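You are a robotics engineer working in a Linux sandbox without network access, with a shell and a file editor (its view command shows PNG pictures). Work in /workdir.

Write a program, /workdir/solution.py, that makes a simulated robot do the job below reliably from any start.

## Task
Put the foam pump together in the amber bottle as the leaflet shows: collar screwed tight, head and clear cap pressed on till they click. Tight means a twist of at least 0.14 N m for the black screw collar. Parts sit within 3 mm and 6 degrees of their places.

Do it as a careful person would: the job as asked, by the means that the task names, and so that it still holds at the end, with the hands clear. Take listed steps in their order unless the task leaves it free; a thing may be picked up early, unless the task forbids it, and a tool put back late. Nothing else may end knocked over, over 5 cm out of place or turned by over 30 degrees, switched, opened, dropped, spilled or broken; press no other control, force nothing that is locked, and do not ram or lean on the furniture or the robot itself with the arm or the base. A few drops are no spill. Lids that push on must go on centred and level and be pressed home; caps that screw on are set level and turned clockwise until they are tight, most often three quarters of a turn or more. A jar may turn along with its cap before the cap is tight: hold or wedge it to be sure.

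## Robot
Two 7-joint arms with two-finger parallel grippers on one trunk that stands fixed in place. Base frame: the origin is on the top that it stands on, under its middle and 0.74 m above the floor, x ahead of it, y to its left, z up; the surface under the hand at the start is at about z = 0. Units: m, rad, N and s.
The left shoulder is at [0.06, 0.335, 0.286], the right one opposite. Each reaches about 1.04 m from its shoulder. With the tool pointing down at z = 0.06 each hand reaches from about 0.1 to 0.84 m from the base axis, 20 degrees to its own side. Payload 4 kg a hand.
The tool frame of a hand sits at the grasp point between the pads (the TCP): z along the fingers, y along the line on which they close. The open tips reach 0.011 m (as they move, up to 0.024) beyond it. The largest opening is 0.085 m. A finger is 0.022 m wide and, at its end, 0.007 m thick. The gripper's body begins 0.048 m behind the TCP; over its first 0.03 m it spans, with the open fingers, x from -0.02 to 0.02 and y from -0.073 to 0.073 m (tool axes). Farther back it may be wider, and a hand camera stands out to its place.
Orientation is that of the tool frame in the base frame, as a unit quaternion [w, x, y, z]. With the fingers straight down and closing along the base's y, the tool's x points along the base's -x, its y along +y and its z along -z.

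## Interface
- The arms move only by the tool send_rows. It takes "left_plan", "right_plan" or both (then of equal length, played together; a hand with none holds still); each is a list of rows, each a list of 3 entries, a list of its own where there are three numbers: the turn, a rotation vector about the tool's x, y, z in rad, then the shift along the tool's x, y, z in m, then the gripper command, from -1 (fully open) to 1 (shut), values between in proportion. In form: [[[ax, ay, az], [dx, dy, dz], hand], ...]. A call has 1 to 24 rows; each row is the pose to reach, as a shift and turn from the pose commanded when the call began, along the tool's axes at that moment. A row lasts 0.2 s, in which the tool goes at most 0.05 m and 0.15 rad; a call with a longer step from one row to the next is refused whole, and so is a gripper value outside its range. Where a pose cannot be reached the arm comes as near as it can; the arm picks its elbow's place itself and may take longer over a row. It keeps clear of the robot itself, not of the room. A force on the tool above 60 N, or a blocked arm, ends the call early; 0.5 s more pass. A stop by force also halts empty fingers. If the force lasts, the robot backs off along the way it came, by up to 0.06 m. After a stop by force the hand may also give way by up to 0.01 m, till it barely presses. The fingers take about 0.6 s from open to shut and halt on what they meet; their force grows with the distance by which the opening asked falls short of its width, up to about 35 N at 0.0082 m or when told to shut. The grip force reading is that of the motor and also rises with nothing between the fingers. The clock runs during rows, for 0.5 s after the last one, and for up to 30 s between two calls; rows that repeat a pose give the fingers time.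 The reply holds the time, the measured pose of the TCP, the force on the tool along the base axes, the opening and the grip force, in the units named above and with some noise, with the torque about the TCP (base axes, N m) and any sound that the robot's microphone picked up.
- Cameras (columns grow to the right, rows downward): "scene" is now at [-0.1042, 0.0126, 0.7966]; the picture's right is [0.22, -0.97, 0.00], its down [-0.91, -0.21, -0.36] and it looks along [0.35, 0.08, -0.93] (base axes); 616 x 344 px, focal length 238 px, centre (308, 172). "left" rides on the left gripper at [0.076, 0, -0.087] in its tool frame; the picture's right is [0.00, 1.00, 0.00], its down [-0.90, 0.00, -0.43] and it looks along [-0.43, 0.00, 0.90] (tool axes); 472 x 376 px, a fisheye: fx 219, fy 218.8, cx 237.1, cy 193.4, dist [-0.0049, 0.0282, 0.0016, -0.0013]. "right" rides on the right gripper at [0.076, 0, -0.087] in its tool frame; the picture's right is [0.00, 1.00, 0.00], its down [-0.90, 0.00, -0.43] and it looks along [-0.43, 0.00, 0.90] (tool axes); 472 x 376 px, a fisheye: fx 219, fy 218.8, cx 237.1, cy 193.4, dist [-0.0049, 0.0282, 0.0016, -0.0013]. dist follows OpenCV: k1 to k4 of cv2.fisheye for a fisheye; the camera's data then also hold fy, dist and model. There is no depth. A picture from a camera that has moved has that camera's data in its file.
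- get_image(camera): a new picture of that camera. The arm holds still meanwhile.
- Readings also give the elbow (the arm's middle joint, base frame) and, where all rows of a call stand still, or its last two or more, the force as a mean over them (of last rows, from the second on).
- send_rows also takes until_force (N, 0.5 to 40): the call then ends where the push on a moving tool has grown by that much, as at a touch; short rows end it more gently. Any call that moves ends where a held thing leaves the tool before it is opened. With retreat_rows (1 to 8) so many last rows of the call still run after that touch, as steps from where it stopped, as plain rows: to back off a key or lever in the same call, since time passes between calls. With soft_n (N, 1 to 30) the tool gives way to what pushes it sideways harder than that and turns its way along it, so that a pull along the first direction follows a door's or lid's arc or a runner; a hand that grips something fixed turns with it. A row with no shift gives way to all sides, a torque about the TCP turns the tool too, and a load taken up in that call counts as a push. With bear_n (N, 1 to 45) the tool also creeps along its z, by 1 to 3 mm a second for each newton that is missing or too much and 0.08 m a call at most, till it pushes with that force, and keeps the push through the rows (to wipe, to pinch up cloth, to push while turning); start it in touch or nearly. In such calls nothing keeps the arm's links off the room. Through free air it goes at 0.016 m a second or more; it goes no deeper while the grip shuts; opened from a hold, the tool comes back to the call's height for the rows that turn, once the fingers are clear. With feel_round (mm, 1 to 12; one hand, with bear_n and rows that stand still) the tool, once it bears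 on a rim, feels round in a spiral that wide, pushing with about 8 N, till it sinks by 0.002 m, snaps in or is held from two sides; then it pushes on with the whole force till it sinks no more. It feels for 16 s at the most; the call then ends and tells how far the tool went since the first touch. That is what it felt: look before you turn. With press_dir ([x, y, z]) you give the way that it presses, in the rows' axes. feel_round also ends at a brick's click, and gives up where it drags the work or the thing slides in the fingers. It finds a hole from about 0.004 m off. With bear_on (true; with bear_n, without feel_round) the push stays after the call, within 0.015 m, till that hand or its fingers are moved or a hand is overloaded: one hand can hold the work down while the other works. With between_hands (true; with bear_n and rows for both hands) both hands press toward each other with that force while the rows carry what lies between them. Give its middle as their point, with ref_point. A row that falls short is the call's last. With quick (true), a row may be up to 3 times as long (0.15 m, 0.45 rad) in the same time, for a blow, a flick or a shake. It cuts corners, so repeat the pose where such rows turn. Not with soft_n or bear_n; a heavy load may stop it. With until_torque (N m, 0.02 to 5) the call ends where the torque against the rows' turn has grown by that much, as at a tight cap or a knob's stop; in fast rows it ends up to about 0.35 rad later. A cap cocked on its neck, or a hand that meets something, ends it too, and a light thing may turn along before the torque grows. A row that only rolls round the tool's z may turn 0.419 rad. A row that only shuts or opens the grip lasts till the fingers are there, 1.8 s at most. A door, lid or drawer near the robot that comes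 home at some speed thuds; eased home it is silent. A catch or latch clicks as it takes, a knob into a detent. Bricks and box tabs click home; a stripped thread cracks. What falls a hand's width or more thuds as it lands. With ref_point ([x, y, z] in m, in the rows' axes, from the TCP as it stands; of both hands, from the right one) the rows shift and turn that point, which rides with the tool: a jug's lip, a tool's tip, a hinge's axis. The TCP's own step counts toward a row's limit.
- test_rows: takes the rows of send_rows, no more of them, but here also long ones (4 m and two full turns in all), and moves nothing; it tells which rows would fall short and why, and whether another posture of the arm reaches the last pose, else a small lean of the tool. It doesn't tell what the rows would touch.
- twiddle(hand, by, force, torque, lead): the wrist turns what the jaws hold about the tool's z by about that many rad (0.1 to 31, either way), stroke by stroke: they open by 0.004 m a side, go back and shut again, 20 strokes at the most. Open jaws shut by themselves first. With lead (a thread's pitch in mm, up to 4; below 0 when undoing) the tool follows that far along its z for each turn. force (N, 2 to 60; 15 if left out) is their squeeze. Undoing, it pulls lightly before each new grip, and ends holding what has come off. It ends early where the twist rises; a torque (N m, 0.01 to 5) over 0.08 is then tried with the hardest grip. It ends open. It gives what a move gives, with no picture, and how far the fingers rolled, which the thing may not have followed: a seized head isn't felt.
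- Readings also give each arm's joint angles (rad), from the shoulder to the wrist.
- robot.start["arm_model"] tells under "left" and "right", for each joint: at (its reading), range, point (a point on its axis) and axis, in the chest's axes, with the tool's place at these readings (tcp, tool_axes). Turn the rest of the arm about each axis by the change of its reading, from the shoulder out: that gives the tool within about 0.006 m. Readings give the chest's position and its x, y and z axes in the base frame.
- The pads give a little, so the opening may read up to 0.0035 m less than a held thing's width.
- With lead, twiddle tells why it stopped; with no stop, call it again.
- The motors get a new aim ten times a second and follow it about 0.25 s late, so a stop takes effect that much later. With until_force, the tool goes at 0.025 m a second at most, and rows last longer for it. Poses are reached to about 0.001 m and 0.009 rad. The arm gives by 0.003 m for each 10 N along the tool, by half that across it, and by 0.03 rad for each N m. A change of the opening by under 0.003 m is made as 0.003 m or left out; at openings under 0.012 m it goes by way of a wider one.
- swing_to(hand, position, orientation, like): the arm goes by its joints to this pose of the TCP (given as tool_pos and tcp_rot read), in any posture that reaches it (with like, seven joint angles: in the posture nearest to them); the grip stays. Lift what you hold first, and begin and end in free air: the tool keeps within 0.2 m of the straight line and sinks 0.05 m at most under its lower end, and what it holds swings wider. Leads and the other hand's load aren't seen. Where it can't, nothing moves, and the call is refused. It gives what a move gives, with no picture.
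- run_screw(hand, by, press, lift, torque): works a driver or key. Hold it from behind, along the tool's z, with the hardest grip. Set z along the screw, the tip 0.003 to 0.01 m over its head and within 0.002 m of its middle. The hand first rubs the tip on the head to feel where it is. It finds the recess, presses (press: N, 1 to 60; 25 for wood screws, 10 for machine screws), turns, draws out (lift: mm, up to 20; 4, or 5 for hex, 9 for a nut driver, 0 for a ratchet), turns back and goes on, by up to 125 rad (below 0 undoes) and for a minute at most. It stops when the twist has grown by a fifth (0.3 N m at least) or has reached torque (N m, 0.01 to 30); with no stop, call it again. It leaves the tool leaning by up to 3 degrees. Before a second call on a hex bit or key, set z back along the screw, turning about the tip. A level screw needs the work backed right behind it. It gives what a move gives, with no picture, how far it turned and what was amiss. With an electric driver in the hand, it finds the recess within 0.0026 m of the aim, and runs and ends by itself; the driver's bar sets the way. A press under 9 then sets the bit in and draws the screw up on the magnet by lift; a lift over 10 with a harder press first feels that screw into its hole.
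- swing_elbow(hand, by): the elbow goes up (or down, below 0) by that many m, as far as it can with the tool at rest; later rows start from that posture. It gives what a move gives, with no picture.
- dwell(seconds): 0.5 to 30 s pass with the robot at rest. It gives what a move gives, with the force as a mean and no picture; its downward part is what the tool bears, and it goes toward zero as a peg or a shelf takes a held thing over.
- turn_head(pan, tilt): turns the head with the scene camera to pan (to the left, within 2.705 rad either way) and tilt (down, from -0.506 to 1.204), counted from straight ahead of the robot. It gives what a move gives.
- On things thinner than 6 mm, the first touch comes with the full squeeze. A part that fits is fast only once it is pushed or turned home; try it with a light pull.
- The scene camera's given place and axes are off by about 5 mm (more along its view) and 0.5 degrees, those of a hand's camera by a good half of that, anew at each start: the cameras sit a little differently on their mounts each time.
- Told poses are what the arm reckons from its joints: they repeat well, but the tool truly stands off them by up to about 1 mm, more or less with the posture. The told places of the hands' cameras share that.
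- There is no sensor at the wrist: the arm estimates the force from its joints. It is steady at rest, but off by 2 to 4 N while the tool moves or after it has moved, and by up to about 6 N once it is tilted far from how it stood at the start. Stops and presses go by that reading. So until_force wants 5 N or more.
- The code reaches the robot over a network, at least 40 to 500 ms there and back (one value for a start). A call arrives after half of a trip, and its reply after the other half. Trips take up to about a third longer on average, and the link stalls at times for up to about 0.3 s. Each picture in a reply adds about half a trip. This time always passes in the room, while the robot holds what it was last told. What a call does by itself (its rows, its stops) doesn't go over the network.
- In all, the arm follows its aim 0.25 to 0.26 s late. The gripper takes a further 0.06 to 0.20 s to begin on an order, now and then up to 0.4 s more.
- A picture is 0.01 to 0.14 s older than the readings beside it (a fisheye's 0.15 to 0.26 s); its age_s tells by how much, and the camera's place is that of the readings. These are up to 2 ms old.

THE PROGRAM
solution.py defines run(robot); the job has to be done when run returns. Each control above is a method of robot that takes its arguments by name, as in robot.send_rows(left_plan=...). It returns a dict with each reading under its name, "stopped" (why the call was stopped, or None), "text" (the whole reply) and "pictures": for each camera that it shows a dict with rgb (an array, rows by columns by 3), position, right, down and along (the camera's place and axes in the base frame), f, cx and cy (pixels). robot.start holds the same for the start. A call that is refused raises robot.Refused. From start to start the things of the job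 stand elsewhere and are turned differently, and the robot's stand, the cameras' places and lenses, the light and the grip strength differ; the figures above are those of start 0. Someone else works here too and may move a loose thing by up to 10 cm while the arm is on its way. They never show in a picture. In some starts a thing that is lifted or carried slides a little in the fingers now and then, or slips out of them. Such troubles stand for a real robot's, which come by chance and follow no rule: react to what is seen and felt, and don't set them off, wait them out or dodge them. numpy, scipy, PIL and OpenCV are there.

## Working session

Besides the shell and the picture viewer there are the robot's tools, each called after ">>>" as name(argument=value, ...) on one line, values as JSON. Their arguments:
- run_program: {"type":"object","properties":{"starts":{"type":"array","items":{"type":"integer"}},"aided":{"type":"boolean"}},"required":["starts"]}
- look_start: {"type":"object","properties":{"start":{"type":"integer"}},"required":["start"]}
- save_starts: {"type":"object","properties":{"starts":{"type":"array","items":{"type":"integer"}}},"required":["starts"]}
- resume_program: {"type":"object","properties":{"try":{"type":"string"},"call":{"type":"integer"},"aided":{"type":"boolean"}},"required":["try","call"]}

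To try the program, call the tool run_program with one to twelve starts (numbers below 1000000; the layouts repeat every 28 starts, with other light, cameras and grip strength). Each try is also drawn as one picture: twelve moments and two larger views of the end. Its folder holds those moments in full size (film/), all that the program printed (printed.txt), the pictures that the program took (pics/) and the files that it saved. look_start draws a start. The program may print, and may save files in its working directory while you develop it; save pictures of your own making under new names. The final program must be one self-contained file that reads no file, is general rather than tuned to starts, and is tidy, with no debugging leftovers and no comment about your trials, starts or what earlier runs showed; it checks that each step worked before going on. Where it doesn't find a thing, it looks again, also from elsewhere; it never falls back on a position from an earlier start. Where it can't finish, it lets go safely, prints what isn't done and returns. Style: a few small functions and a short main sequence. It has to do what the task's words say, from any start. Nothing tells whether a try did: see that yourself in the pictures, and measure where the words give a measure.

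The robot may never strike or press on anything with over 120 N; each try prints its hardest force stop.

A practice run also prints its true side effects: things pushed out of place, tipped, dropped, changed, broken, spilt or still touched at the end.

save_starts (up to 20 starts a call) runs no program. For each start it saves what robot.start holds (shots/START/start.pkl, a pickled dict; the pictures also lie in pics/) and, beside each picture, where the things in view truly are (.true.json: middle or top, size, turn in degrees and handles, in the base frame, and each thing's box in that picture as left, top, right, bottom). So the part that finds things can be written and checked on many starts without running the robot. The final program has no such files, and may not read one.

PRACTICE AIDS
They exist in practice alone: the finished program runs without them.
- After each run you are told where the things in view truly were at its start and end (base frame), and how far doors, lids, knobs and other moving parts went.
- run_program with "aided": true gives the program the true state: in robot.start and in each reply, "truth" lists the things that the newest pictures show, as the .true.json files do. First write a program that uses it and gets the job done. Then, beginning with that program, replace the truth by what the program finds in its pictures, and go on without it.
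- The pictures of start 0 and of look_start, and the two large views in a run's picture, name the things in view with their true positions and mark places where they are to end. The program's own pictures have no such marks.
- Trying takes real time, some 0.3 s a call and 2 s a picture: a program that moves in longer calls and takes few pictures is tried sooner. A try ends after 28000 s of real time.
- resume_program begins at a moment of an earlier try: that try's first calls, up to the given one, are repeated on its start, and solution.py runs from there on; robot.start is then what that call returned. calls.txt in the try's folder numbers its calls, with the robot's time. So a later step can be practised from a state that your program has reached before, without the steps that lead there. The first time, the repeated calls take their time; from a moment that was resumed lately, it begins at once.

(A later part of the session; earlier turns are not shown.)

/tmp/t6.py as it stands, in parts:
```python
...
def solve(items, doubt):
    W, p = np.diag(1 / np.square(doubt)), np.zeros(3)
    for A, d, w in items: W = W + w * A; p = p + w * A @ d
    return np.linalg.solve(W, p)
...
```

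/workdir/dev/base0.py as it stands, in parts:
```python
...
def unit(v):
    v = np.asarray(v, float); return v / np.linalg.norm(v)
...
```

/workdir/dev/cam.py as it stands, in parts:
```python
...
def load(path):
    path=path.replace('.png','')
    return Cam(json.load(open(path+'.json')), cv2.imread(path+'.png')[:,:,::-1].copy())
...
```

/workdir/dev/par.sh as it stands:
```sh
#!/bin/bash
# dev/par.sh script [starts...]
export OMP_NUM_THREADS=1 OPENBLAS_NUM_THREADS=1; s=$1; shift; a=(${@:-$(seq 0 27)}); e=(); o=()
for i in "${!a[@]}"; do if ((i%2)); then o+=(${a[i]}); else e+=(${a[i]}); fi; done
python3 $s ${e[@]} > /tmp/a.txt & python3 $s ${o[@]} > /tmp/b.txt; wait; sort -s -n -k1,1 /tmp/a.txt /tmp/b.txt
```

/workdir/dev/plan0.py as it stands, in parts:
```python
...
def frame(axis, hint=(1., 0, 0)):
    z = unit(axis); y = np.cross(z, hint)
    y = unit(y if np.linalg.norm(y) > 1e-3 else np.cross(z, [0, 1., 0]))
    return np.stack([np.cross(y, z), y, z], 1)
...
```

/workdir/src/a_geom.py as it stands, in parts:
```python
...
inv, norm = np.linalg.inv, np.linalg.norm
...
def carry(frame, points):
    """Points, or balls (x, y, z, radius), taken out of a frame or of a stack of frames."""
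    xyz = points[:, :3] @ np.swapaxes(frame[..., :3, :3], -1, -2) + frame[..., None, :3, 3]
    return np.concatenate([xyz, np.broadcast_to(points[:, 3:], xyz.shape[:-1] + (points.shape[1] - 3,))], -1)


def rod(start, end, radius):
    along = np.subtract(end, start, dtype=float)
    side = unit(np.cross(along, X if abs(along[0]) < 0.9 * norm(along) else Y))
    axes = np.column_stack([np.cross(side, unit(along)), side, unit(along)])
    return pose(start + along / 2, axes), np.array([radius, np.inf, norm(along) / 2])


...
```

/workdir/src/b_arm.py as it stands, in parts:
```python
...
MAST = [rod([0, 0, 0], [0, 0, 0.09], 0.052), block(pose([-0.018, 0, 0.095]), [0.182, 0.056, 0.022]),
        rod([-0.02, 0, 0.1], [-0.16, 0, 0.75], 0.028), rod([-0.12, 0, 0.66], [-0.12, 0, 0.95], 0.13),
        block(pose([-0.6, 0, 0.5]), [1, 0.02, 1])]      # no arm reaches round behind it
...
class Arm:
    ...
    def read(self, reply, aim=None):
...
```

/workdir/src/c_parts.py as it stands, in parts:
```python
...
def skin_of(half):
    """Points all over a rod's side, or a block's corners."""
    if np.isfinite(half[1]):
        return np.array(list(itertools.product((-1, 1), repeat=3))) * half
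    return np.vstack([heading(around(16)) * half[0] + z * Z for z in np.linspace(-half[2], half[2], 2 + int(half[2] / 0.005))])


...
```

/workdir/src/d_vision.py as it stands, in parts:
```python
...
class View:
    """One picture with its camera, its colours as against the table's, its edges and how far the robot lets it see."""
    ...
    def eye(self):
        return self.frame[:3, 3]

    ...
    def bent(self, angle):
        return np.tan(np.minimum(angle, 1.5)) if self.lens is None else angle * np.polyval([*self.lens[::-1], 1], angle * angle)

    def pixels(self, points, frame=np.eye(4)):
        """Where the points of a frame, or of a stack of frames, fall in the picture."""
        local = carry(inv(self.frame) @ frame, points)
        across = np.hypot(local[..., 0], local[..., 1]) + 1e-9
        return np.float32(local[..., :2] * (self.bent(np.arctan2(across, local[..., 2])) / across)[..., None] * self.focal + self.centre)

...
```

View /tmp/m.png

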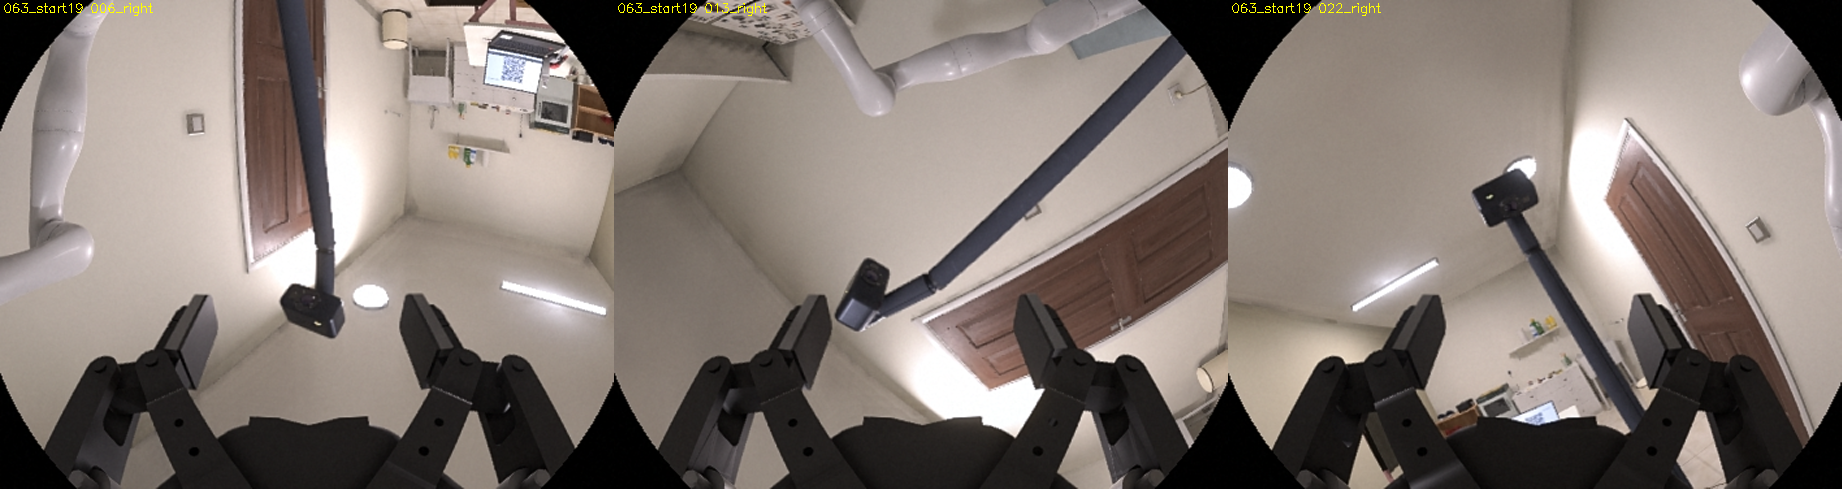

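```bash
cd /workdir; cat src/d_vision.py; cat dev/aid.py dev/hook.py
```

```text
# ---------------------------------------------------------------- seeing

BLURS = (3.0, 1.2, 0.0)


def blurred(image, sigma):
    return cv2.GaussianBlur(np.float32(image), (0, 0), sigma) if sigma else np.float32(image)


def sample(image, pixels):
    return cv2.remap(image, pixels, None, cv2.INTER_LINEAR)


def edge_maps(rgb):
    """Edges as (cos, sin) of twice their direction, strong and faint ones alike, at each of the blurs."""
    smooth = blurred(rgb, 0.7)
    dx, dy = cv2.Scharr(smooth, -1, 1, 0), cv2.Scharr(smooth, -1, 0, 1)
    power = (dx * dx + dy * dy).sum(2)
    scale = cv2.dilate(power, np.ones((5, 5))) + 5 * np.median(power[power > 0])
    edges = np.dstack([(dx * dx - dy * dy).sum(2), 2 * (dx * dy).sum(2)]) / scale[..., None]
    return {blur: blurred(edges, blur) * np.float32(np.hypot(1, blur)) for blur in BLURS}


class View:
    """One picture with its camera, its colours as against the table's, its edges and how far the robot lets it see."""

    def __init__(self, picture, balls, arm=None):
        axes = Rotation.from_matrix(np.column_stack([picture[key] for key in ("right", "down", "along")])).as_matrix()
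        self.arm, self.lens = arm, picture.get("dist")
        self.frame = pose(picture["position"], axes) @ (arm.camera_error if arm else np.eye(4))
        self.focal, self.centre = np.array([picture["f"], picture.get("fy", picture["f"])]), np.array([picture["cx"], picture["cy"]]) - 0.5
        tone = np.log(np.float32(picture["rgb"]) + 12)
        self.edges, self.glitter = edge_maps(picture["rgb"]), np.clip(cv2.cornerMinEigenVal(tone.mean(2), 5) / 0.015, 0, 1)
        flat = (np.dstack(np.meshgrid(np.arange(0, tone.shape[1], 2), np.arange(0, tone.shape[0], 2))) + 0.01 - self.centre) / self.focal
        angles = np.linspace(0, 1.5, 300)
        angle = np.interp(norm(flat, axis=-1, keepdims=True), self.bent(angles), angles)
        self.rays = np.dstack([unit(flat) * np.sin(angle), np.cos(angle)])
        self.free = np.where(angle[..., 0] < 1.02, np.float32(9), 0)
        for ball in carry(inv(self.frame), balls):
            along, square = self.rays @ ball[:3], ball[:3] @ ball[:3] - ball[3] ** 2
            hit = along > np.sqrt(square) if square > 0 else along > 9
            self.free[hit] = np.minimum(self.free[hit], along[hit] - ball[3] / 2)
        red, green, blue = cv2.split(blurred(tone, 0.7))
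        hues = np.dstack([red - green, blue - green, (red + green + blue) / 3])
        ground = np.stack(np.meshgrid(np.arange(0, 0.5, 0.01), np.arange(-0.5, 0.5, 0.01), [0]), -1).reshape(-1, 3)
        ground = ground[self.sees(ground, self.free)]
        tints = sample(blurred(hues, 2), self.pixels(ground)[None])[0] if len(ground) else hues[0]
        self.hues = hues - np.median(tints[np.argsort(tints[:, 0] - tints[:, 1] - 0.05 * tints[:, 2])[:1 + len(tints) // 3]], 0)

    @property
    def eye(self):
        return self.frame[:3, 3]

    def within(self, frame):
        """This view with its camera counted from another frame."""
        self.frame = inv(frame) @ self.frame
        return self

    def bent(self, angle):
        return np.tan(np.minimum(angle, 1.5)) if self.lens is None else angle * np.polyval([*self.lens[::-1], 1], angle * angle)

    def pixels(self, points, frame=np.eye(4)):
        """Where the points of a frame, or of a stack of frames, fall in the picture."""
        local = carry(inv(self.frame) @ frame, points)
        across = np.hypot(local[..., 0], local[..., 1]) + 1e-9
        return np.float32(local[..., :2] * (self.bent(np.arctan2(across, local[..., 2])) / across)[..., None] * self.focal + self.centre)

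    def depth(self, solids):
        """How far each ray runs free, at half the picture's size."""
        depth = self.free.copy()
        for frame, half in moved(inv(self.frame), solids):
            middle, size = frame[:3, 3], norm(np.where(np.isinf(half), 0, half))
            near = self.rays @ middle > np.sqrt(middle @ middle - size ** 2) if norm(middle) > size else depth > 0
            depth[near] = np.minimum(depth[near], first_hit(np.zeros(3), self.rays[near], [(frame, half)]))
        return depth

    def sees(self, points, depth):
        column, row = np.int32(np.clip(self.pixels(points) / 2 + 1.5, 0, np.add(depth.shape[::-1], 1))).T
        return np.pad(depth, 1)[row, column] > norm(points - self.eye, axis=1) - 0.008

    def share(self, colour):
        """How much each pixel looks like a colour, from 0 to 1."""
        if colour not in COLOURS:
            return self.glitter if colour == "glitter" else np.full_like(self.glitter, 0.4)
        low, high = np.float32(COLOURS[colour]).T
        return np.exp(-np.square((self.hues - np.clip(self.hues, low, high)) / np.float32([0.02, 0.04, 0.15])).sum(2))


def edges_of(frame, half, eye, step):
    """Points along the rims and flanks of a rod or the edges of a block: place, tangent times length, inward direction."""
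    spaced = [np.linspace(-1, 1, 2 * int(min(size, 1) / step) + 5)[1::2, None] for size in 2 * half]
    if np.isinf(half[1]):
        radial, local = heading(around(int(6.3 * half[0] / step) + 8)), (eye - frame[:3, 3]) @ frame[:3, :3]
        lines = [(half[0] * radial + end * half[2] * Z, 2 * np.pi * half[0] * np.cross(Z, radial)) for end in (-1, 1)]
        swing = np.arccos(min(1, half[0] / norm(local[:2])))
        lines += [(half[0] * heading(np.arctan2(local[1], local[0]) + side * swing) + spaced[2] * half[2] * Z, 2 * half[2] * Z) for side in (-1, 1)]
    else:
        lines = [(np.roll([0, *corner], k) * half + spaced[k] * np.roll(X, k) * half, 2 * np.roll(X, k) * half)
                 for k in range(3) for corner in itertools.product((-1, 1), repeat=2)]
    points, tangents = np.vstack([line for line, _ in lines]), np.vstack([0 * line + way / len(line) for line, way in lines])
    return carry(frame, points), tangents @ frame[:3, :3].T, -points @ frame[:3, :3].T


class Match:
    """Rates poses of one thing by how well its outline meets the edges and colours of one view."""

    def __init__(self, thing, view, others, close=[]):
        """The other solids hide it roughly; close ones, which it may stand in, hide it exactly."""
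        self.thing, self.view, self.others, self.close = thing, view, others, close
        self.depth = cv2.erode(view.depth(others), np.ones((3, 3)))
        share = view.share(thing.colour)
        if thing is CAP:      # it tints the table blue and makes wood look like the table
            covered = cv2.resize(np.float32(view.depth(others) < view.depth(TABLE)), share.shape[::-1])
            share = np.maximum(share, covered * view.share("table"))
        self.shares = {blur: blurred(share, blur) for blur in BLURS}

    def against(self, ground):
        """The depths of only those rays that end on the ground."""
        bare = cv2.erode(np.uint8(self.view.depth(ground) < np.minimum(self.view.depth(self.others) + 0.001, 1.5)), np.ones((5, 5)))
        return self.depth * bare

    def outline(self, place, blur):
        """What is seen of the outline: points just inside and outside it, lengths in pixels, and where the thing's colour ends."""
        thing, eye = self.thing, carry(inv(place), self.view.eye[None])[0]
        pixel = norm(eye) / self.view.focal[0]
        step = max((2 + 1.5 * blur) * pixel, max(half[np.isfinite(half)].max() for _, half in thing.solids) / 25)
        pieces = [edges_of(frame, half, eye, step) for frame, half in [*thing.solids, *thing.holes]]
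        points, tangents, inward = map(np.vstack, zip(*pieces))
        solid = np.arange(len(points)) < sum(len(piece[0]) for piece in pieces[:len(thing.solids)])
        span = norm(points - eye, axis=1)
        rays = (points - eye) / span[:, None]
        seen = first_hit(eye, rays, thing.solids + moved(inv(place), self.close)) > span - 0.0015
        seen &= self.view.sees(carry(place, points), self.depth)
        normals = np.cross(tangents, rays) + 1e-12
        lengths = norm(normals, axis=1) / span * self.view.focal[0] * np.where(solid, 1, 0.5)
        normals = unit(normals) * (np.sign((normals * inward).sum(1)) * span * (1.5 + blur / 2) / self.view.focal[0])[:, None]
        sides = np.array([points + normals, points - normals])[:, seen]
        inner, outer = (self.coloured(eye, unit(side - eye)) for side in sides)
        return np.vstack(np.where((outer > inner)[:, None], sides[::-1], sides)), lengths[seen], inner != outer

    def coloured(self, eye, rays):
        """Which rays meet the thing where it has its colour: the gauze has pale ends."""
        span = first_hit(eye, rays, self.thing.solids)
        return (span < 8) & (norm((eye + span[:, None] * rays)[:, :2], axis=1) >= 0.98 * GAUZE.solids[0][1][0] * (self.thing is GAUZE))

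    def rate(self, outline, places, blur):
        points, lengths, border = outline
        if not len(points):
            return np.zeros(len(places))
        inner, outer = np.split(self.view.pixels(points, places), 2, 1)
        dx, dy = np.moveaxis(inner - outer, -1, 0)
        cos, sin = np.moveaxis(sample(self.view.edges[blur], (inner + outer) / 2), -1, 0)
        edge = np.clip((cos * (dx * dx - dy * dy) + 2 * sin * dx * dy) / (dx * dx + dy * dy + 1e-9), -0.3, 1)
        colour = sample(self.shares[blur], inner) - 0.5 * sample(self.shares[blur], outer) - 0.25
        edgy, tinted = {SPRING: (0, 1), GAUZE: (0.5, 1)}.get(self.thing, (1, 1 if blur else 0.2))
        return (edgy * (edge - 0.15) + tinted * colour * border) @ lengths


def climb(rate, spread, rounds=6, count=90):
    """The best-rated vector near zero, by drawing tries and narrowing in on the better ones; also what spread is left."""
    mean, shape = 0 * spread, np.diag(spread)
    for _ in range(rounds):
        draws = random.standard_normal((count // 2, len(shape))) @ shape
        draws = np.vstack([draws, -draws])
        best = draws[np.argsort(-rate(mean + draws))[:count // 9]]
        mean, shape = mean + best.mean(0), np.linalg.qr(np.vstack([0.45 * shape, 0.85 * best / np.sqrt(len(best))]), "r")
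    return mean


def nudge(change, pivot=np.zeros(3)):
    """Rigid moves from shifts and turns about a point."""
    return pose(pivot + change[..., :3], Rotation.from_rotvec(change[..., 3:]).as_matrix()) @ pose(-pivot)


@dataclass
class Find:
    place: np.ndarray
    score: float              # grows with the length of outline that the pictures bear out
    length: float             # of the outline that should be seen, in pixels
    misses: list = ()         # how far beside this place each view shows it

    @property
    def quality(self):
        return self.score / (self.length + 20)


def fit(matches, place, spread, ground=[], blurs=BLURS, rounds=6):
    """Refine a pose that may be off by the given shifts and turns; with ground, the thing tends to come to rest on it."""
    thing = matches[0].thing
    for stage, blur in enumerate(blurs):
        outlines, middle = [match.outline(place, blur) for match in matches], carry(place, thing.middle[None])[0]
        length, support = sum(outline[1].sum() for outline in outlines), nearby(ground, middle, 2 * thing.size + 0.04) * (thing in PARTS)

        def likeness(places):
            return sum(match.rate(outline, places, blur) for match, outline in zip(matches, outlines))

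        def sunk(places):
            return np.maximum(0, -distance(carry(places, thing.skin), support).min(1)) if support else np.zeros(1)

        def rate(changes):
            places = nudge(changes, middle) @ place
            return likeness(places) - bool(support) * length * 30 / (1 + blur) * (changes[:, 2] + 3 * sunk(places))
        place = nudge(climb(rate, np.multiply(spread, 0.4 ** stage), rounds), middle) @ place
    return Find(place, (likeness(place[None]) - 100 * length * np.maximum(0, sunk(place[None]) - 0.004))[0], length)


def triangulate(matches, place, doubt):
    """Shift a pose toward the lines of sight on which the views show the thing, as far as the doubt along each axis allows."""
    weight, pull, sights = np.diag(1 / np.square(doubt)), np.zeros(3), []
    for match in matches:
        find, ray = fit([match], place, [0.0015] * 3 + [0] * 3, blurs=BLURS[1:]), unit(middle_of(match.thing, place) - match.view.eye)
        across, shift = (np.eye(3) - np.outer(ray, ray)) * (find.quality > 0.1), (find.place - place)[:3, 3]
        trust = across * min(1, find.score / 40) / 0.0007 ** 2
        weight, pull, sights = weight + trust, pull + trust @ shift, sights + [(find.score, find.length, across, shift)]
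    move, (scores, lengths, _, _) = np.linalg.solve(weight, pull), zip(*sights)
    return Find(pose(move) @ place, sum(scores), sum(lengths), [across @ (shift - move) for *_, across, shift in sights])


def line_up(views, find):
    """Take out each camera's own small error, so that all views show a find just where it is."""
    for view, miss in zip(views, find.misses):
        view.within(pose(miss))


def seeds(matches, centre, radius, ground):
    """Spots over which the views agree on the thing's colour against the bare ground."""
    thing = matches[0].thing
    steps = np.arange(-radius, radius, max(thing.size / 15, 0.003))
    spots = np.stack(np.meshgrid(centre[0] + steps, centre[1] + steps, [0]), -1).reshape(-1, 3)
    votes, depths = np.zeros(len(spots)), [match.against(ground) if thing in PARTS else match.depth for match in matches]
    for height in (0.05, 0.06) if thing is CAP else (0.01, 0.02, 0.03) if thing in PARTS else [np.clip(thing.middle[2], 0, 0.05)]:
        points = spots + height * Z
        seen = [match.view.sees(points, depth) for match, depth in zip(matches, depths)]
        shares = [sample(match.shares[BLURS[1]], match.view.pixels(points).reshape(len(steps), -1, 2)).ravel() for match in matches]
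        votes = np.maximum(votes, np.multiply(seen, shares).sum(0) / (np.sum(seen, 0) + 1))
    allowed = (distance(spots, ground) < 0.002) & (norm((spots - centre)[:, :2], axis=1) < radius)
    votes = allowed * blurred((votes * allowed).reshape(len(steps), -1), 0.5 * thing.size / (steps[1] - steps[0])).ravel()
    least = 0.25 * votes.max()
    while votes.max() > least:
        spot = spots[votes.argmax()]
        votes[norm(spots - spot, axis=1) < (max(1.7 * thing.size, 0.02) if thing in PARTS else thing.size)] = 0
        yield spot


def stances(thing):
    """The ways a thing may stand or lie with its middle over the origin."""
    if thing not in PARTS:
        ways = turn(Z, around(1 if thing.name == BOTTLE.name else 24))
    else:
        rolls = [turn(Z, roll) for roll in ((-1.2, 1.2) if thing is HEAD else (0,))]
        ways = [flip @ turn(Z, yaw) for flip in (np.eye(4), turn(X, np.pi))[:1 + (thing is not CAP)] for yaw in around(8 if thing is HEAD else 1)]
        ways += [turn(Z, yaw) @ turn(Y, 0.28) for yaw in around(8) if thing in (SEAL, COLLAR, CAP)]
        ways += [turn(Z, yaw) @ lying(thing) @ roll for yaw in around(16) for roll in rolls]
    return [pose(-carry(way, thing.middle[None])[0] * [1, 1, 0]) @ way for way in ways]


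def settled(thing, place, ground):
    """The pose raised or lowered till the thing touches the table or the board."""
    skin = carry(place, thing.skin)
    floor = np.where(distance(skin * [1, 1, 0] + 0.005 * Z, ground) < 0, 0.009, 0)
    return lifted(place, np.max(floor - skin[:, 2])) if thing in PARTS else place


def rested(thing, place, ground):
    """A found pose put right: standing or lying flat where it nearly does, and on the ground where it nearly touches it."""
    for up, least in [(Z, 0.99), (-Z, 0.99)] + [([-0.4, side, 0], 0.93) for side in (-0.917, 0.917) if thing is HEAD]:
        if place[2, :3] @ up > least:
            place = nudge(np.r_[0, 0, 0, np.cross(place[:3, :3] @ up, Z)], middle_of(thing, place)) @ place
    return settled(thing, place, ground) if abs(settled(thing, place, ground) - place).max() < 0.004 else place


def middle_of(thing, place):
    return carry(place, thing.middle[None])[0]


def freedom(thing, shift, angle):
    """How a thing at rest may be off: parts in any way, the others only along the table."""
    return [shift, shift, 0.4 * shift, angle, angle, angle] if thing in PARTS else [shift, shift, 0, 0, 0, angle * (thing.name != BOTTLE.name)]


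def best_finds(finds, count):
    return sorted(finds, key=lambda find: -find.score)[:count]


def search(matches, centre, radius, ground, count=5, blurs=BLURS):
    """The best find of a thing on the ground within a circle."""
    thing, rough = matches[0].thing, []
    reach, coarse = max(0.3 * thing.size, 0.005), BLURS[thing in PARTS]
    for spot in itertools.islice(seeds(matches, centre, radius, ground), count):
        near = sorted(matches, key=lambda match: norm(match.view.eye - spot) - match.view.sees(spot[None] + 0.02 * Z, match.depth)[0])[:3]
        rough += [fit(near, settled(thing, pose(spot) @ stance, ground), [reach, reach, 0, 0, 0, 0.12], blurs=(coarse, blurs[-1]), rounds=3)
                  for stance in stances(thing)]
    finds = best_finds([fit(matches, settled(thing, find.place, ground), freedom(thing, 0.6 * reach, 0.1), ground, (coarse, *blurs[1:]))
                        for find in best_finds(rough, 8)], 2) or [Find(np.eye(4), 0, 0)]
    if thing is HEAD:
        finds = best_finds([fit(matches, finds[0].place @ turn(Z, roll), freedom(thing, MM, 0.05), ground, BLURS[1:], 2) for roll in around(24)], 2)
    return best_finds([fit(matches, find.place, freedom(thing, 0.3 * reach, 0.05), ground, blurs[1:]) for find in finds], 1)[0]

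# ---- dev aids
NAMES = {t.name: t for t in PARTS + [BOTTLE, BOARD, LEAFLET]}
def true_pose(t, head=None):
    thing = NAMES[t['name']]; c = np.array(t['centre']); yaw = np.radians(t['yaw']); tilt = np.radians(t['tilt'])
    if thing in (BOARD, LEAFLET, BOTTLE): return pose(c * [1, 1, 0]) @ turn(Z, yaw)
    if t['tilt'] < 3: F = turn(Z, yaw)
    elif t['tilt'] > 170: F = turn(Z, yaw + np.pi / 2 * (thing is HEAD)) @ turn(X, np.pi)
    elif thing is HEAD:
        h = yaw - np.pi / 2 if head is None else head
        F = turn(Z, h) @ turn(Y, tilt) @ turn(Z, np.sign(np.sin(yaw - h)) * np.radians(66))
    else: F = turn(Z, 0. if head is None else head) @ turn(Y, tilt)
    return pose(c) @ F @ pose(-thing.height / 2 * Z - 0.0035 * X * (thing is HEAD))
def true_room(bench, board):
    B = abs(board[1, 0]) < 0.9
    bench.furnish(turn(Z, np.pi / 4) @ pose([0.126, -0.211, 0]) if B else pose([0.336, 0.2, 0]))
def true_bench(robot, truth, heads={}):
    bench = Bench(robot)
    for t in truth:
        if t['centre'][2] < 0.5 and t['name'] in NAMES: bench.places[NAMES[t['name']]] = true_pose(t, heads.get(t['name']))
    if BOARD not in bench.places:
        s, g = bench.places[SEAL], bench.places[SPRING]
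        bench.places[BOARD] = pose((s @ [0.105, 0.04, 0, 1])[:3] * [1, 1, 0], s[:3, :3])
    for part in (SEAL, SPRING, GAUZE):
        bench.places.setdefault(part, bench.places[BOARD] @ pose(MM * np.array(STATIONS[part])))
    true_room(bench, bench.places[BOARD])
    for arm in bench.arms: bench.choose_parking(arm)
    return bench
def said(rep):
    extra = {k: v for k, v in rep.items() if not k.startswith(('left', 'right', 'chest', 'head', 'text', 'pictures', 'truth', 'stopped')) and k != 't'}
    lines = [l for l in rep['text'].split('\n') if not l.startswith(('left', 'right', 'chest', 'head', 't:', 'stopped'))]
    if extra or lines: print('   TEXT:', ' | '.join(lines), extra)
_swing = Arm.swing
def logged_swing(self, q, halvings=3):
    q0 = self.q
    try: ok = _swing(self, q, halvings)
    except Trouble:
        tl = self.chain.forward(np.array([q0, q]))[0]
        print('STOPPED swing', self.side, np.round(q0, 2), np.round(q, 2), np.round(tl[:, :3, 3], 3)); raise
    if halvings == 3 and (not ok or VERBOSE): print('swing', ok, self.side, np.round(q0, 2).tolist(), np.round(q, 2).tolist(), 'got', np.round(self.q, 2).tolist(), np.round(self.tool[:3, 3], 3), self.reply['t'])
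    return ok
Arm.swing = logged_swing
VERBOSE = False

# ---- dev hook: logs beliefs against the truth and keeps replayable records
import pickle, time, traceback, os, zlib
np.set_printoptions(precision=3, suppress=True, linewidth=200)
LOG, RECORDS, TRUTH, STATE = [], [], {}, dict(call=0, t=0., depth=0, bench=None)
SHORT = {t.name: k for k, t in dict(seal=SEAL, barrel=BARREL, spring=SPRING, piston=PISTON, collar=COLLAR, gauze=GAUZE, head=HEAD, cap=CAP, bottle=BOTTLE, board=BOARD, leaflet=LEAFLET).items()}
def log(*a):
    LOG.append('%4d %5.0f ' % (STATE['call'], STATE['t']) + ' ' * STATE['depth'] + ' '.join(map(str, a)))
    with open('log.txt', 'a') as f: f.write(LOG[-1] + '\n')
def mm(v): return '[' + ' '.join('%.1f' % (1000 * x) for x in np.ravel(v)) + ']'
class Spy:
    def __init__(s, robot): s.r, s.start, s.Refused = robot, robot.start, robot.Refused; s.note(robot.start)
    def note(s, rep):
        STATE['t'] = rep.get('t', STATE['t'])
        for t in rep.get('truth') or []:
            if t['name'] in NAMES and t['centre'][2] < 0.7:
                old = TRUTH.get(t['name']); TRUTH[t['name']] = t
                b = STATE['bench']; held = b and any(a.part is NAMES[t['name']] or norm(a.tool[:3, 3] - t['centre']) < .08 and a.grasp and a.holding() for a in b.arms)
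                if old and not held and norm(np.subtract(old['centre'], t['centre'])) > 0.0025: log('  TRUTH moved', SHORT[t['name']], old['centre'], '->', t['centre'], 'tilt', t['tilt'])
    def __getattr__(s, name):
        def call(**k):
            try: rep = getattr(s.r, name)(**k)
            except s.r.Refused as e: STATE['call'] += 1; log('  refused', name, str(e)[:100]); raise
            STATE['call'] += 1; s.note(rep)
            if rep.get('stopped') and 'until_force' not in k or rep.get('stopped') and 'changed by' not in rep['stopped']: log('  STOP', name, rep['stopped'][:200])
            for a in STATE['bench'].arms if STATE['bench'] and 'left_tool_pos' in rep else []:
                t = a.part and next((t for t in rep.get('truth') or [] if t['name'] == a.part.name), None)
                if t:
                    rot = Rotation.from_quat(np.roll(rep[a.side + '_tcp_rot'], -1)).as_matrix()
                    now = np.r_[(np.array(t['centre']) - rep[a.side + '_tool_pos']) @ rot]
                    if STATE.get('hold') and STATE['hold'][0] is a.grasp and norm(now - STATE['hold'][1]) > .0022:
                        log('  SLID', SHORT[a.part.name], mm(now - STATE['hold'][1]), 'up in tool', rot[2], 'tilt', t['tilt'], 'w', rep[a.side + '_grip_width'], 'in', name); STATE['hold'] = None
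                    if not STATE.get('hold') or STATE['hold'][0] is not a.grasp: STATE['hold'] = (a.grasp, now)
            if rep.get('heard'): log('  heard', rep['heard'])
            if name == 'twiddle': log('  twiddle', {a: b for a, b in rep.items() if not a.startswith(('left', 'right', 'chest', 'head', 'text', 'pictures', 'truth'))}, rep[k['hand'] + '_tool_pos'], '|', [l for l in rep['text'].split('\n') if not l.startswith(('left', 'right', 'chest', 'head', 't:'))])
            return rep
        return call
def off(thing, place):
    t = TRUTH.get(thing.name)
    if not t or place is None: return '?'
    if thing in (BOARD, LEAFLET): return mm((place[:3, 3] - t['centre'])[:2])
    mid = (place @ [0.0035 * (thing is HEAD), 0, thing.height / 2, 1])[:3]
    return mm(mid - t['centre']) + ' tilt %.0f/%d' % (np.degrees(np.arccos(np.clip(place[2, 2], -1, 1))), t['tilt'])
_view_init = View.__init__
def view_init(s, picture, balls, arm=None): _view_init(s, picture, balls, arm); s.raw = (picture, balls, arm and arm.side)
View.__init__ = view_init
PICS = {}
def packed(a):
    if isinstance(a, View): return ('view', packed(a.raw[0]), *a.raw[1:], a.frame.copy())
    if isinstance(a, dict) and 'rgb' in a:
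        PICS.setdefault(id(a), (a, len(PICS))); return ('pic', PICS[id(a)][1])
    if isinstance(a, Thing): return ('thing', a.name)
    if isinstance(a, Arm): return ('arm', a.side)
    if isinstance(a, Bench): return ('bench', snapshot(a))
    if isinstance(a, Grasp): return ('grasp', dict(vars(a), band=dict(vars(a.band))))
    if isinstance(a, list): return ('list', [packed(x) for x in a])
    return ('raw', a)
def snapshot(b):
    out = {k: v for k, v in vars(b).items() if k not in ('robot', 'arms', 'places', 'fitted', 'parking', 'clues')}
    out.update(room=list(b.room), places={k.name: v for k, v in b.places.items()}, fitted={k.name: v for k, v in b.fitted.items()}, parking={a.side: q for a, q in b.parking.items()},
        arms=[dict({k: v for k, v in vars(a).items() if k not in ('robot', 'chain', 'reply', 'clues')}, part=a.part and a.part.name, grasp=a.grasp and dict(vars(a.grasp), band=vars(a.grasp.band)), low=a.chain.low.copy(), high=a.chain.high.copy()) for a in b.arms])
    return out
FINDS = []
_convincing = convincing
def convincing(thing, find):
    if not FINDS or FINDS[-1] is not find: FINDS.append(find)
    return _convincing(thing, find)
def traced(name, after=None, keep=False, before=None):
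    fn = globals()[name]
    def wrapper(*a, **k):
        if isinstance(a[0], Bench): STATE['bench'] = a[0]
        names = ' '.join(SHORT[x.name] if isinstance(x, Thing) else x.side if isinstance(x, Arm) else '' for x in a).strip()
        if keep: RECORDS.append(dict(fn=name, call=STATE['call'], args=[packed(x) for x in (a if isinstance(a[0], Bench) else (STATE['bench'], *a))], kw=k, truth=dict(TRUTH)))
        if not after: log(name, names, before(*a) if before else '')
        STATE['depth'] += 1; t0 = time.process_time(); n = len(FINDS); res = 'RAISED'
        try: res = fn(*a, **k); return res
        except Trouble as e:
            if not getattr(e, 'logged', 0): log('TROUBLE', e); e.logged = 1
            raise
        finally:
            STATE['depth'] -= 1
            if after: log(name, names, '->', bool(res) if name == 'spot' else '', ' '.join('q%.2f/%d' % (f.quality, f.length) for f in FINDS[n:]), after(*a), 'cpu %.1f' % (time.process_time() - t0))
    globals()[name] = wrapper
def grasp_text(b, part, arm, g, q):
    T = b.places[part] @ g.tool
    return 'w%.1f ' % (1000 * g.band.width) + 'g%.1f tilt%4.0f vert%3.0f h%3.0f op%2.0f' % (g.cost, np.degrees(np.arctan2(-g.tool[2, 0], -g.tool[2, 2])), np.degrees(np.arccos(min(1, -T[2, 2]))), 1000 * (g.tool @ [0, 0, tip_reach(g.band.width) - .01, 1])[2], 1000 * (g.opening - g.band.width) / 2)
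for _n in ('survey', 'locate', 'set_down', 'put', 'inspect', 'screw_tight', 'twist_collar', 'press_home', 'recover', 'withdraw'): traced(_n)
traced('add', keep=True)
traced('watchers', lambda b, a: 'parked' if b.parked(b.other(a)) else '')
traced('pick', before=grasp_text)
traced('scan_room', lambda b: ' '.join(off(t, b.places.get(t)) for t in (BOTTLE, BOARD)))
traced('refit', lambda b, t, *a: off(t, b.places[t]) + ' yaw %.1f' % np.degrees(np.arctan2(*b.places[t][1::-1, 0])), True)
traced('spot', lambda b, t, *a: off(t, FINDS[-1].place), True)
traced('confirm', lambda b, t, *a: off(t, b.places.get(t)), True)
traced('straighten', lambda b, v: off(BOARD, b.places[BOARD]) + ' ' + ' '.join('%s %d %s' % (a.side, sum(x.arm is a for x in v), np.degrees(Rotation.from_matrix(a.camera_error[:3, :3]).as_rotvec()).round(2)) for a in b.arms), True)
traced('check_hold', lambda b, arm, *a: off(arm.part, arm.tool @ inv(arm.grasp.tool)), True)
def fitted_text(b, t, *a):
    f = FOUND[-1]; return 'q%.2f/%d ' % (f.quality, f.length) + off(t, f.place) + ' true %s' % (TRUTH.get(t.name) or {}).get('centre')
FOUND = []
_spot_fitted = spot_fitted
def spot_fitted(*a): FOUND.append(_spot_fitted(*a)); return FOUND[-1]
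traced('spot_fitted', fitted_text, True)
_move = Arm.move
def move(s, target, step=0.02, touch=None, **k):
    ok = _move(s, target, step, touch, **k)
    if touch or not ok or s.opening == 0 and s.force[2] > 3: log('  move', s.side, 'touch', touch, ok, 'at', mm(s.tool[:3, 3]), 'short', mm(s.tool[:3, 3] - target[:3, 3]), 'F', s.force, 'w', mm(s.width))
    return ok
Arm.move = move
_grip = Arm.grip
def grip(s, opening): _grip(s, opening); log('  grip', s.side, mm(opening), '->', mm(s.width), 'gf', s.reply[s.side + '_grasp_force'], 'F', s.force)
Arm.grip = grip
def logged_swing(self, q, halvings=3):
    q0 = self.q
    try: ok = _swing(self, q, halvings)
    except Trouble:
        log('STOPPED swing', self.side, q0, q, self.chain.forward(np.array([q0, q]))[0][:, :3, 3]); raise
    if halvings == 3 and not ok: log('  swing astray', self.side, q0, q, 'got', self.q)
    return ok
Arm.swing = logged_swing
_run = run
def run(robot):
    try: _run(Spy(robot))
    except Exception: log(traceback.format_exc()); print(traceback.format_exc()[-700:])
    log('END cpu %.0f' % time.process_time())
    print('calls', STATE['call'], 't', STATE['t'], 'cpu %.0f' % time.process_time())
    pics = [dict(p, rgb=cv2.imencode('.png', np.asarray(p['rgb']))[1]) for p, _ in PICS.values()]
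    pickle.dump(dict(records=RECORDS, pics=pics, start={k: v for k, v in robot.start.items() if k != 'pictures'}), open('records.pkl', 'wb'))
```

```bash
cd /workdir; cat > /tmp/t62.py <<'E'
import sys,pickle,glob
exec(''.join(open(f).read() for f in sorted(glob.glob('/workdir/src/[a-f]_*.py'))))
pics=pickle.load(open('runs/063_start19/head.pkl','rb'))
V=[View(p,np.zeros((0,4))) for p in pics]
W=472*1.3
def ray(v,u,w):
    f=(np.array([u,w])-v.centre)/v.focal; a=np.linspace(0,1.5,3000); ang=np.interp(norm(f),v.bent(a),a)
    return v.frame[:3,:3]@np.r_[unit(f)*np.sin(ang),np.cos(ang)]
def tri(px):
    A=np.zeros((3,3));b=np.zeros(3)
    for k,(v,p) in enumerate(zip(V,px)):
        r=ray(v,(p[0]-k*W)/1.3,p[1]/1.3); M=np.eye(3)-np.outer(r,r); A+=M; b+=M@v.eye
    return np.linalg.solve(A,b)
print('box',tri([(313,309),(862,294),(1505,197)]))
print('knee',tri([(324,249),(932,281),(1533,252)]))
c=tri([(313,309),(862,294),(1505,197)])
new=[rod([-0.02,0,0.1],[-0.16,0,0.75],0.028), rod([-0.13,0,0.73],[-0.13,0,0.87],0.06)]
out=[]
for v,p in zip(V,pics):
    im=np.array(p['rgb'])[...,::-1].copy()
    for f,h in new:
        pts=carry(f,skin_of(h))
        for x,y in v.pixels(pts)[::3]: cv2.circle(im,(int(x),int(y)),0,(0,0,255),-1)
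    out.append(im); print(norm(v.eye-c))
cv2.imwrite('/tmp/m.png',cv2.resize(np.hstack(out),None,fx=1.3,fy=1.3))
E
python3 /tmp/t62.py
```

```text
box [-0.1256115   0.0011289   0.83546438]
knee [-0.15922505  0.00121394  0.7356367 ]
0.47769338943325645
0.43090953543522986
0.4893104441816197
```

View /tmp/m.png

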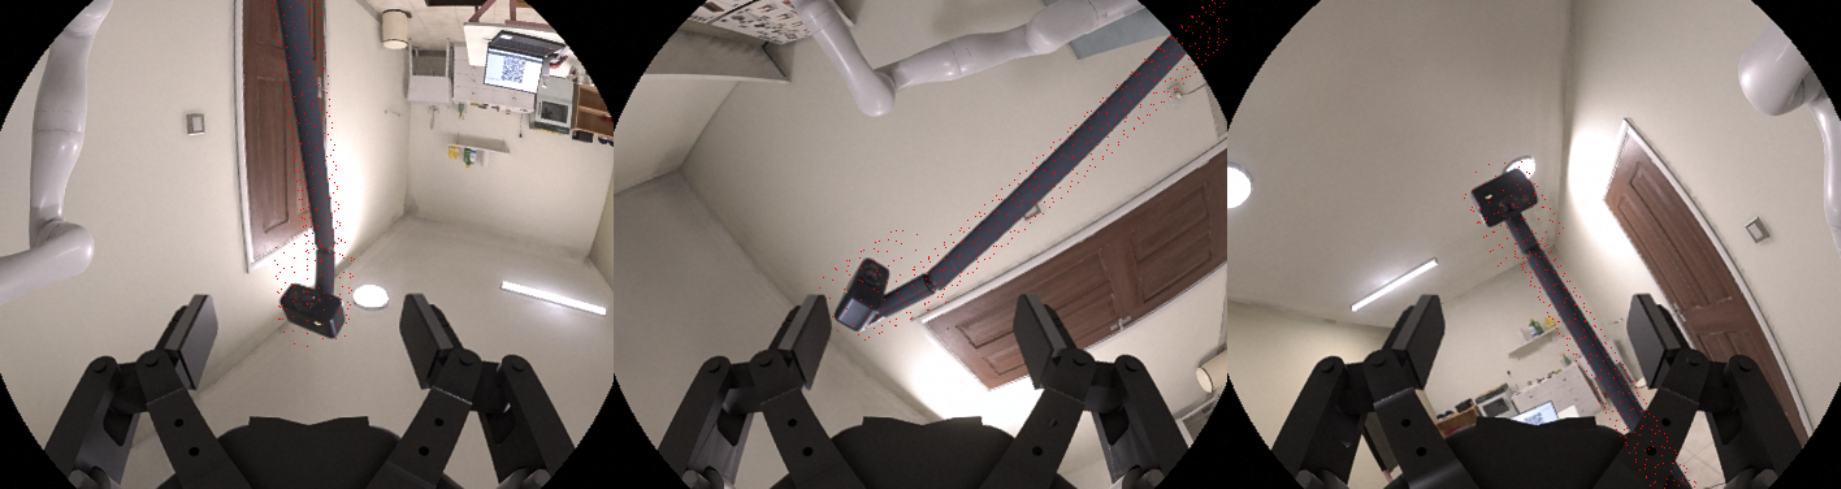

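```bash
cd /workdir; python3 - <<'E'
import pickle,numpy as np
P=np.array([pickle.load(open(f'shots/{n}/start.pkl','rb'))['pictures']['scene']['position'] for n in range(28)])
print(P.min(0),P.max(0))
E
sed -i 's/rod(\[-0.12, 0, 0.66\], \[-0.12, 0, 0.95\], 0.13)/rod([-0.125, 0, 0.74], [-0.125, 0, 0.9], 0.075)/' src/b_arm.py; grep -n "0.075)" src/b_arm.py; cat /tmp/t61.py; echo; cat /tmp/t38.py | head -40; dev/par.sh dev/dry.py 4 5 9 10 11 12 15 16
```

```text
[-0.1387 -0.0568  0.7938] [-0.098   0.0226  0.8169]
10:        rod([-0.02, 0, 0.1], [-0.16, 0, 0.75], 0.028), rod([-0.125, 0, 0.74], [-0.125, 0, 0.9], 0.075),
exec(open('/workdir/dev/dry.py').read().split("if __name__=='__main__':")[0])
np.set_printoptions(precision=2, suppress=True, linewidth=200)
exec(open('/tmp/t38.py').read().split('\n',1)[1].split("if __name__")[0])
for n in map(int,sys.argv[1:]):
    b=mk(n); a,o=b.arms
    for x in b.arms: put_at(x,b.parking[x])
    print(n,'bottle',b.places[BOTTLE][:2,3].round(3),'board',b.places[BOARD][:2,3].round(3),'seal',b.places[SEAL][:2,3].round(3),'leaflet',b.places[LEAFLET][:2,3], 'right park',o.q,o.tool[:3,3])
    B=b.places[BOTTLE]; a.width=.05
    for what,pl,h in (('bottle',B,.18),('seal',b.places[SEAL],.03)):
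      rows=[]
      for yaw in around(12):
        tool=lifted(pl,h)@turn(Z,yaw)@TOOL_DOWN
        q=a.chain.postures(tool)
        if len(q):
            c=comps(b,a,q); c.pop('hth'); m=np.min(list(c.values()),0); i=m.argmax()
            rows.append((m[i],'%s yaw %3.0f n %d %s %s'%(what,np.degrees(yaw),len(q),q[i],{k:int(1000*v[i]) for k,v in c.items() if v[i]<.04})))
      for r in sorted(rows)[::-1][:2]: print(n,'   ',r[1])

exec(open('/workdir/dev/rep.py').read())
def comps(b, arm, q):
    solids, other, hand = b.solids(), b.other(arm).balls(), arm.hand()
    tool, joints, _ = arm.chain.forward(q); links, hands = link_balls(tool, joints), carry(tool, hand); outer = np.concatenate([links[:, 10:], hands], 1)
    line = unit(joints[:, 5] - joints[:, 1]); upright = (unit(np.cross(line, joints[:, 3] - joints[:, 1])) * unit(np.cross(line, Z))).sum(1)
    return dict(mast=gap(links[:, 2:], MAST) - 0.012, base=gap(outer, ARM_BASES), own=apart(outer[:, 5:], links[:, :4]) - 0.032, other=apart(np.concatenate([links, hands], 1), other) - 0.017,
        lroom=gap(links[:, 2:], b.room), lth=gap(links[:, 2:], b.things()), hroom=gap(hands, b.room), hth=gap(hands, b.things()), hmast=gap(hands, MAST), up=0.3 * (upright - 0.15), z=0.7 - tool[:, 2, 3])
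if __name__ == '__main__':
  r = Run('062_start37')
  for rec in [x for x in r.records if 56 < x['call'] < 125][::2]:
    b = r.bench(rec['args'][0][1])
    for a in b.arms: print(rec['call'], rec['fn'], a.side, a.q, a.tool[:3, 3], {k: int(1000 * v[0]) for k, v in comps(b, a, a.q[None]).items() if v[0] < 0.04})
4 29s  | seal:NOPLAN | barr:r28 g2.3 op9 | spri:r10 g1.7 op9 | pist:r14 g0.1 op9 | coll:r47 g0.3 op9 hold r | inse:r9 g0.6 op9 | head:r24 g1.5 op9 lie r20 g1.1 op9 | cap:r46 g0.2 op9
5 17s  | seal:l10 g4.5 op5 | barr:l28 g2.4 op9 | spri:l10 g1.7 op9 | pist:l22 g1.6 op4 lie r14 g1.6 op9 | coll:l47 g0.1 op9 hold r | inse:r9 g0.6 op9 | head:r30 g2.2 op9 | cap:l46 g0.2 op9
9 10s  | seal:l10 g4.5 op5 | barr:r28 g2.3 op9 | spri:l10 g1.7 op9 | pist:l14 g0.1 op9 | coll:l47 g0.1 op9 NOHOLD | inse:r9 g0.6 op9 | head:r20 g1.1 op9 | cap:l46 g0.2 op9
10 29s  | seal:l10 g4.5 op5 | barr:l28 g2.4 op9 | spri:l10 g1.7 op9 | pist:l14 g0.1 op9 | coll:l47 g0.1 op9 hold r | inse:r9 g0.6 op9 | head:r24 g2.6 op4 lie r20 g1.1 op9 | cap:l46 g0.2 op9
11 10s  | seal:l10 g4.5 op5 | barr:r28 g2.3 op9 | spri:r10 g1.7 op9 | pist:l14 g0.3 op9 | coll:l47 g0.2 op9 hold r | inse:r9 g0.6 op9 | head:r20 g2.5 op4 | cap:r46 g0.2 op9
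12 14s  | seal:l10 g4.5 op5 | barr:r28 g2.4 op9 | spri:r10 g1.7 op9 | pist:l14 g0.1 op9 | coll:l47 g0.2 op9 hold r | inse:r9 g0.6 op9 | head:r20 g1.6 op9 | cap:r46 g0.2 op9
15 10s  | seal:l10 g4.5 op5 | barr:l28 g2.3 op9 | spri:l10 g1.7 op9 | pist:l14 g0.1 op9 | coll:l47 g0.1 op9 NOHOLD | inse:r9 g0.6 op9 | head:r20 g1.2 op6 | cap:l46 g0.2 op9
16 14s  | seal:r10 g4.5 op5 | barr:r28 g2.3 op9 | spri:r10 g1.0 op9 | pist:r14 g0.1 op9 | coll:r47 g0.1 op9 hold l | inse:l9 g0.6 op9 | head:r30 g1.7 op9 | cap:NOPLAN
```

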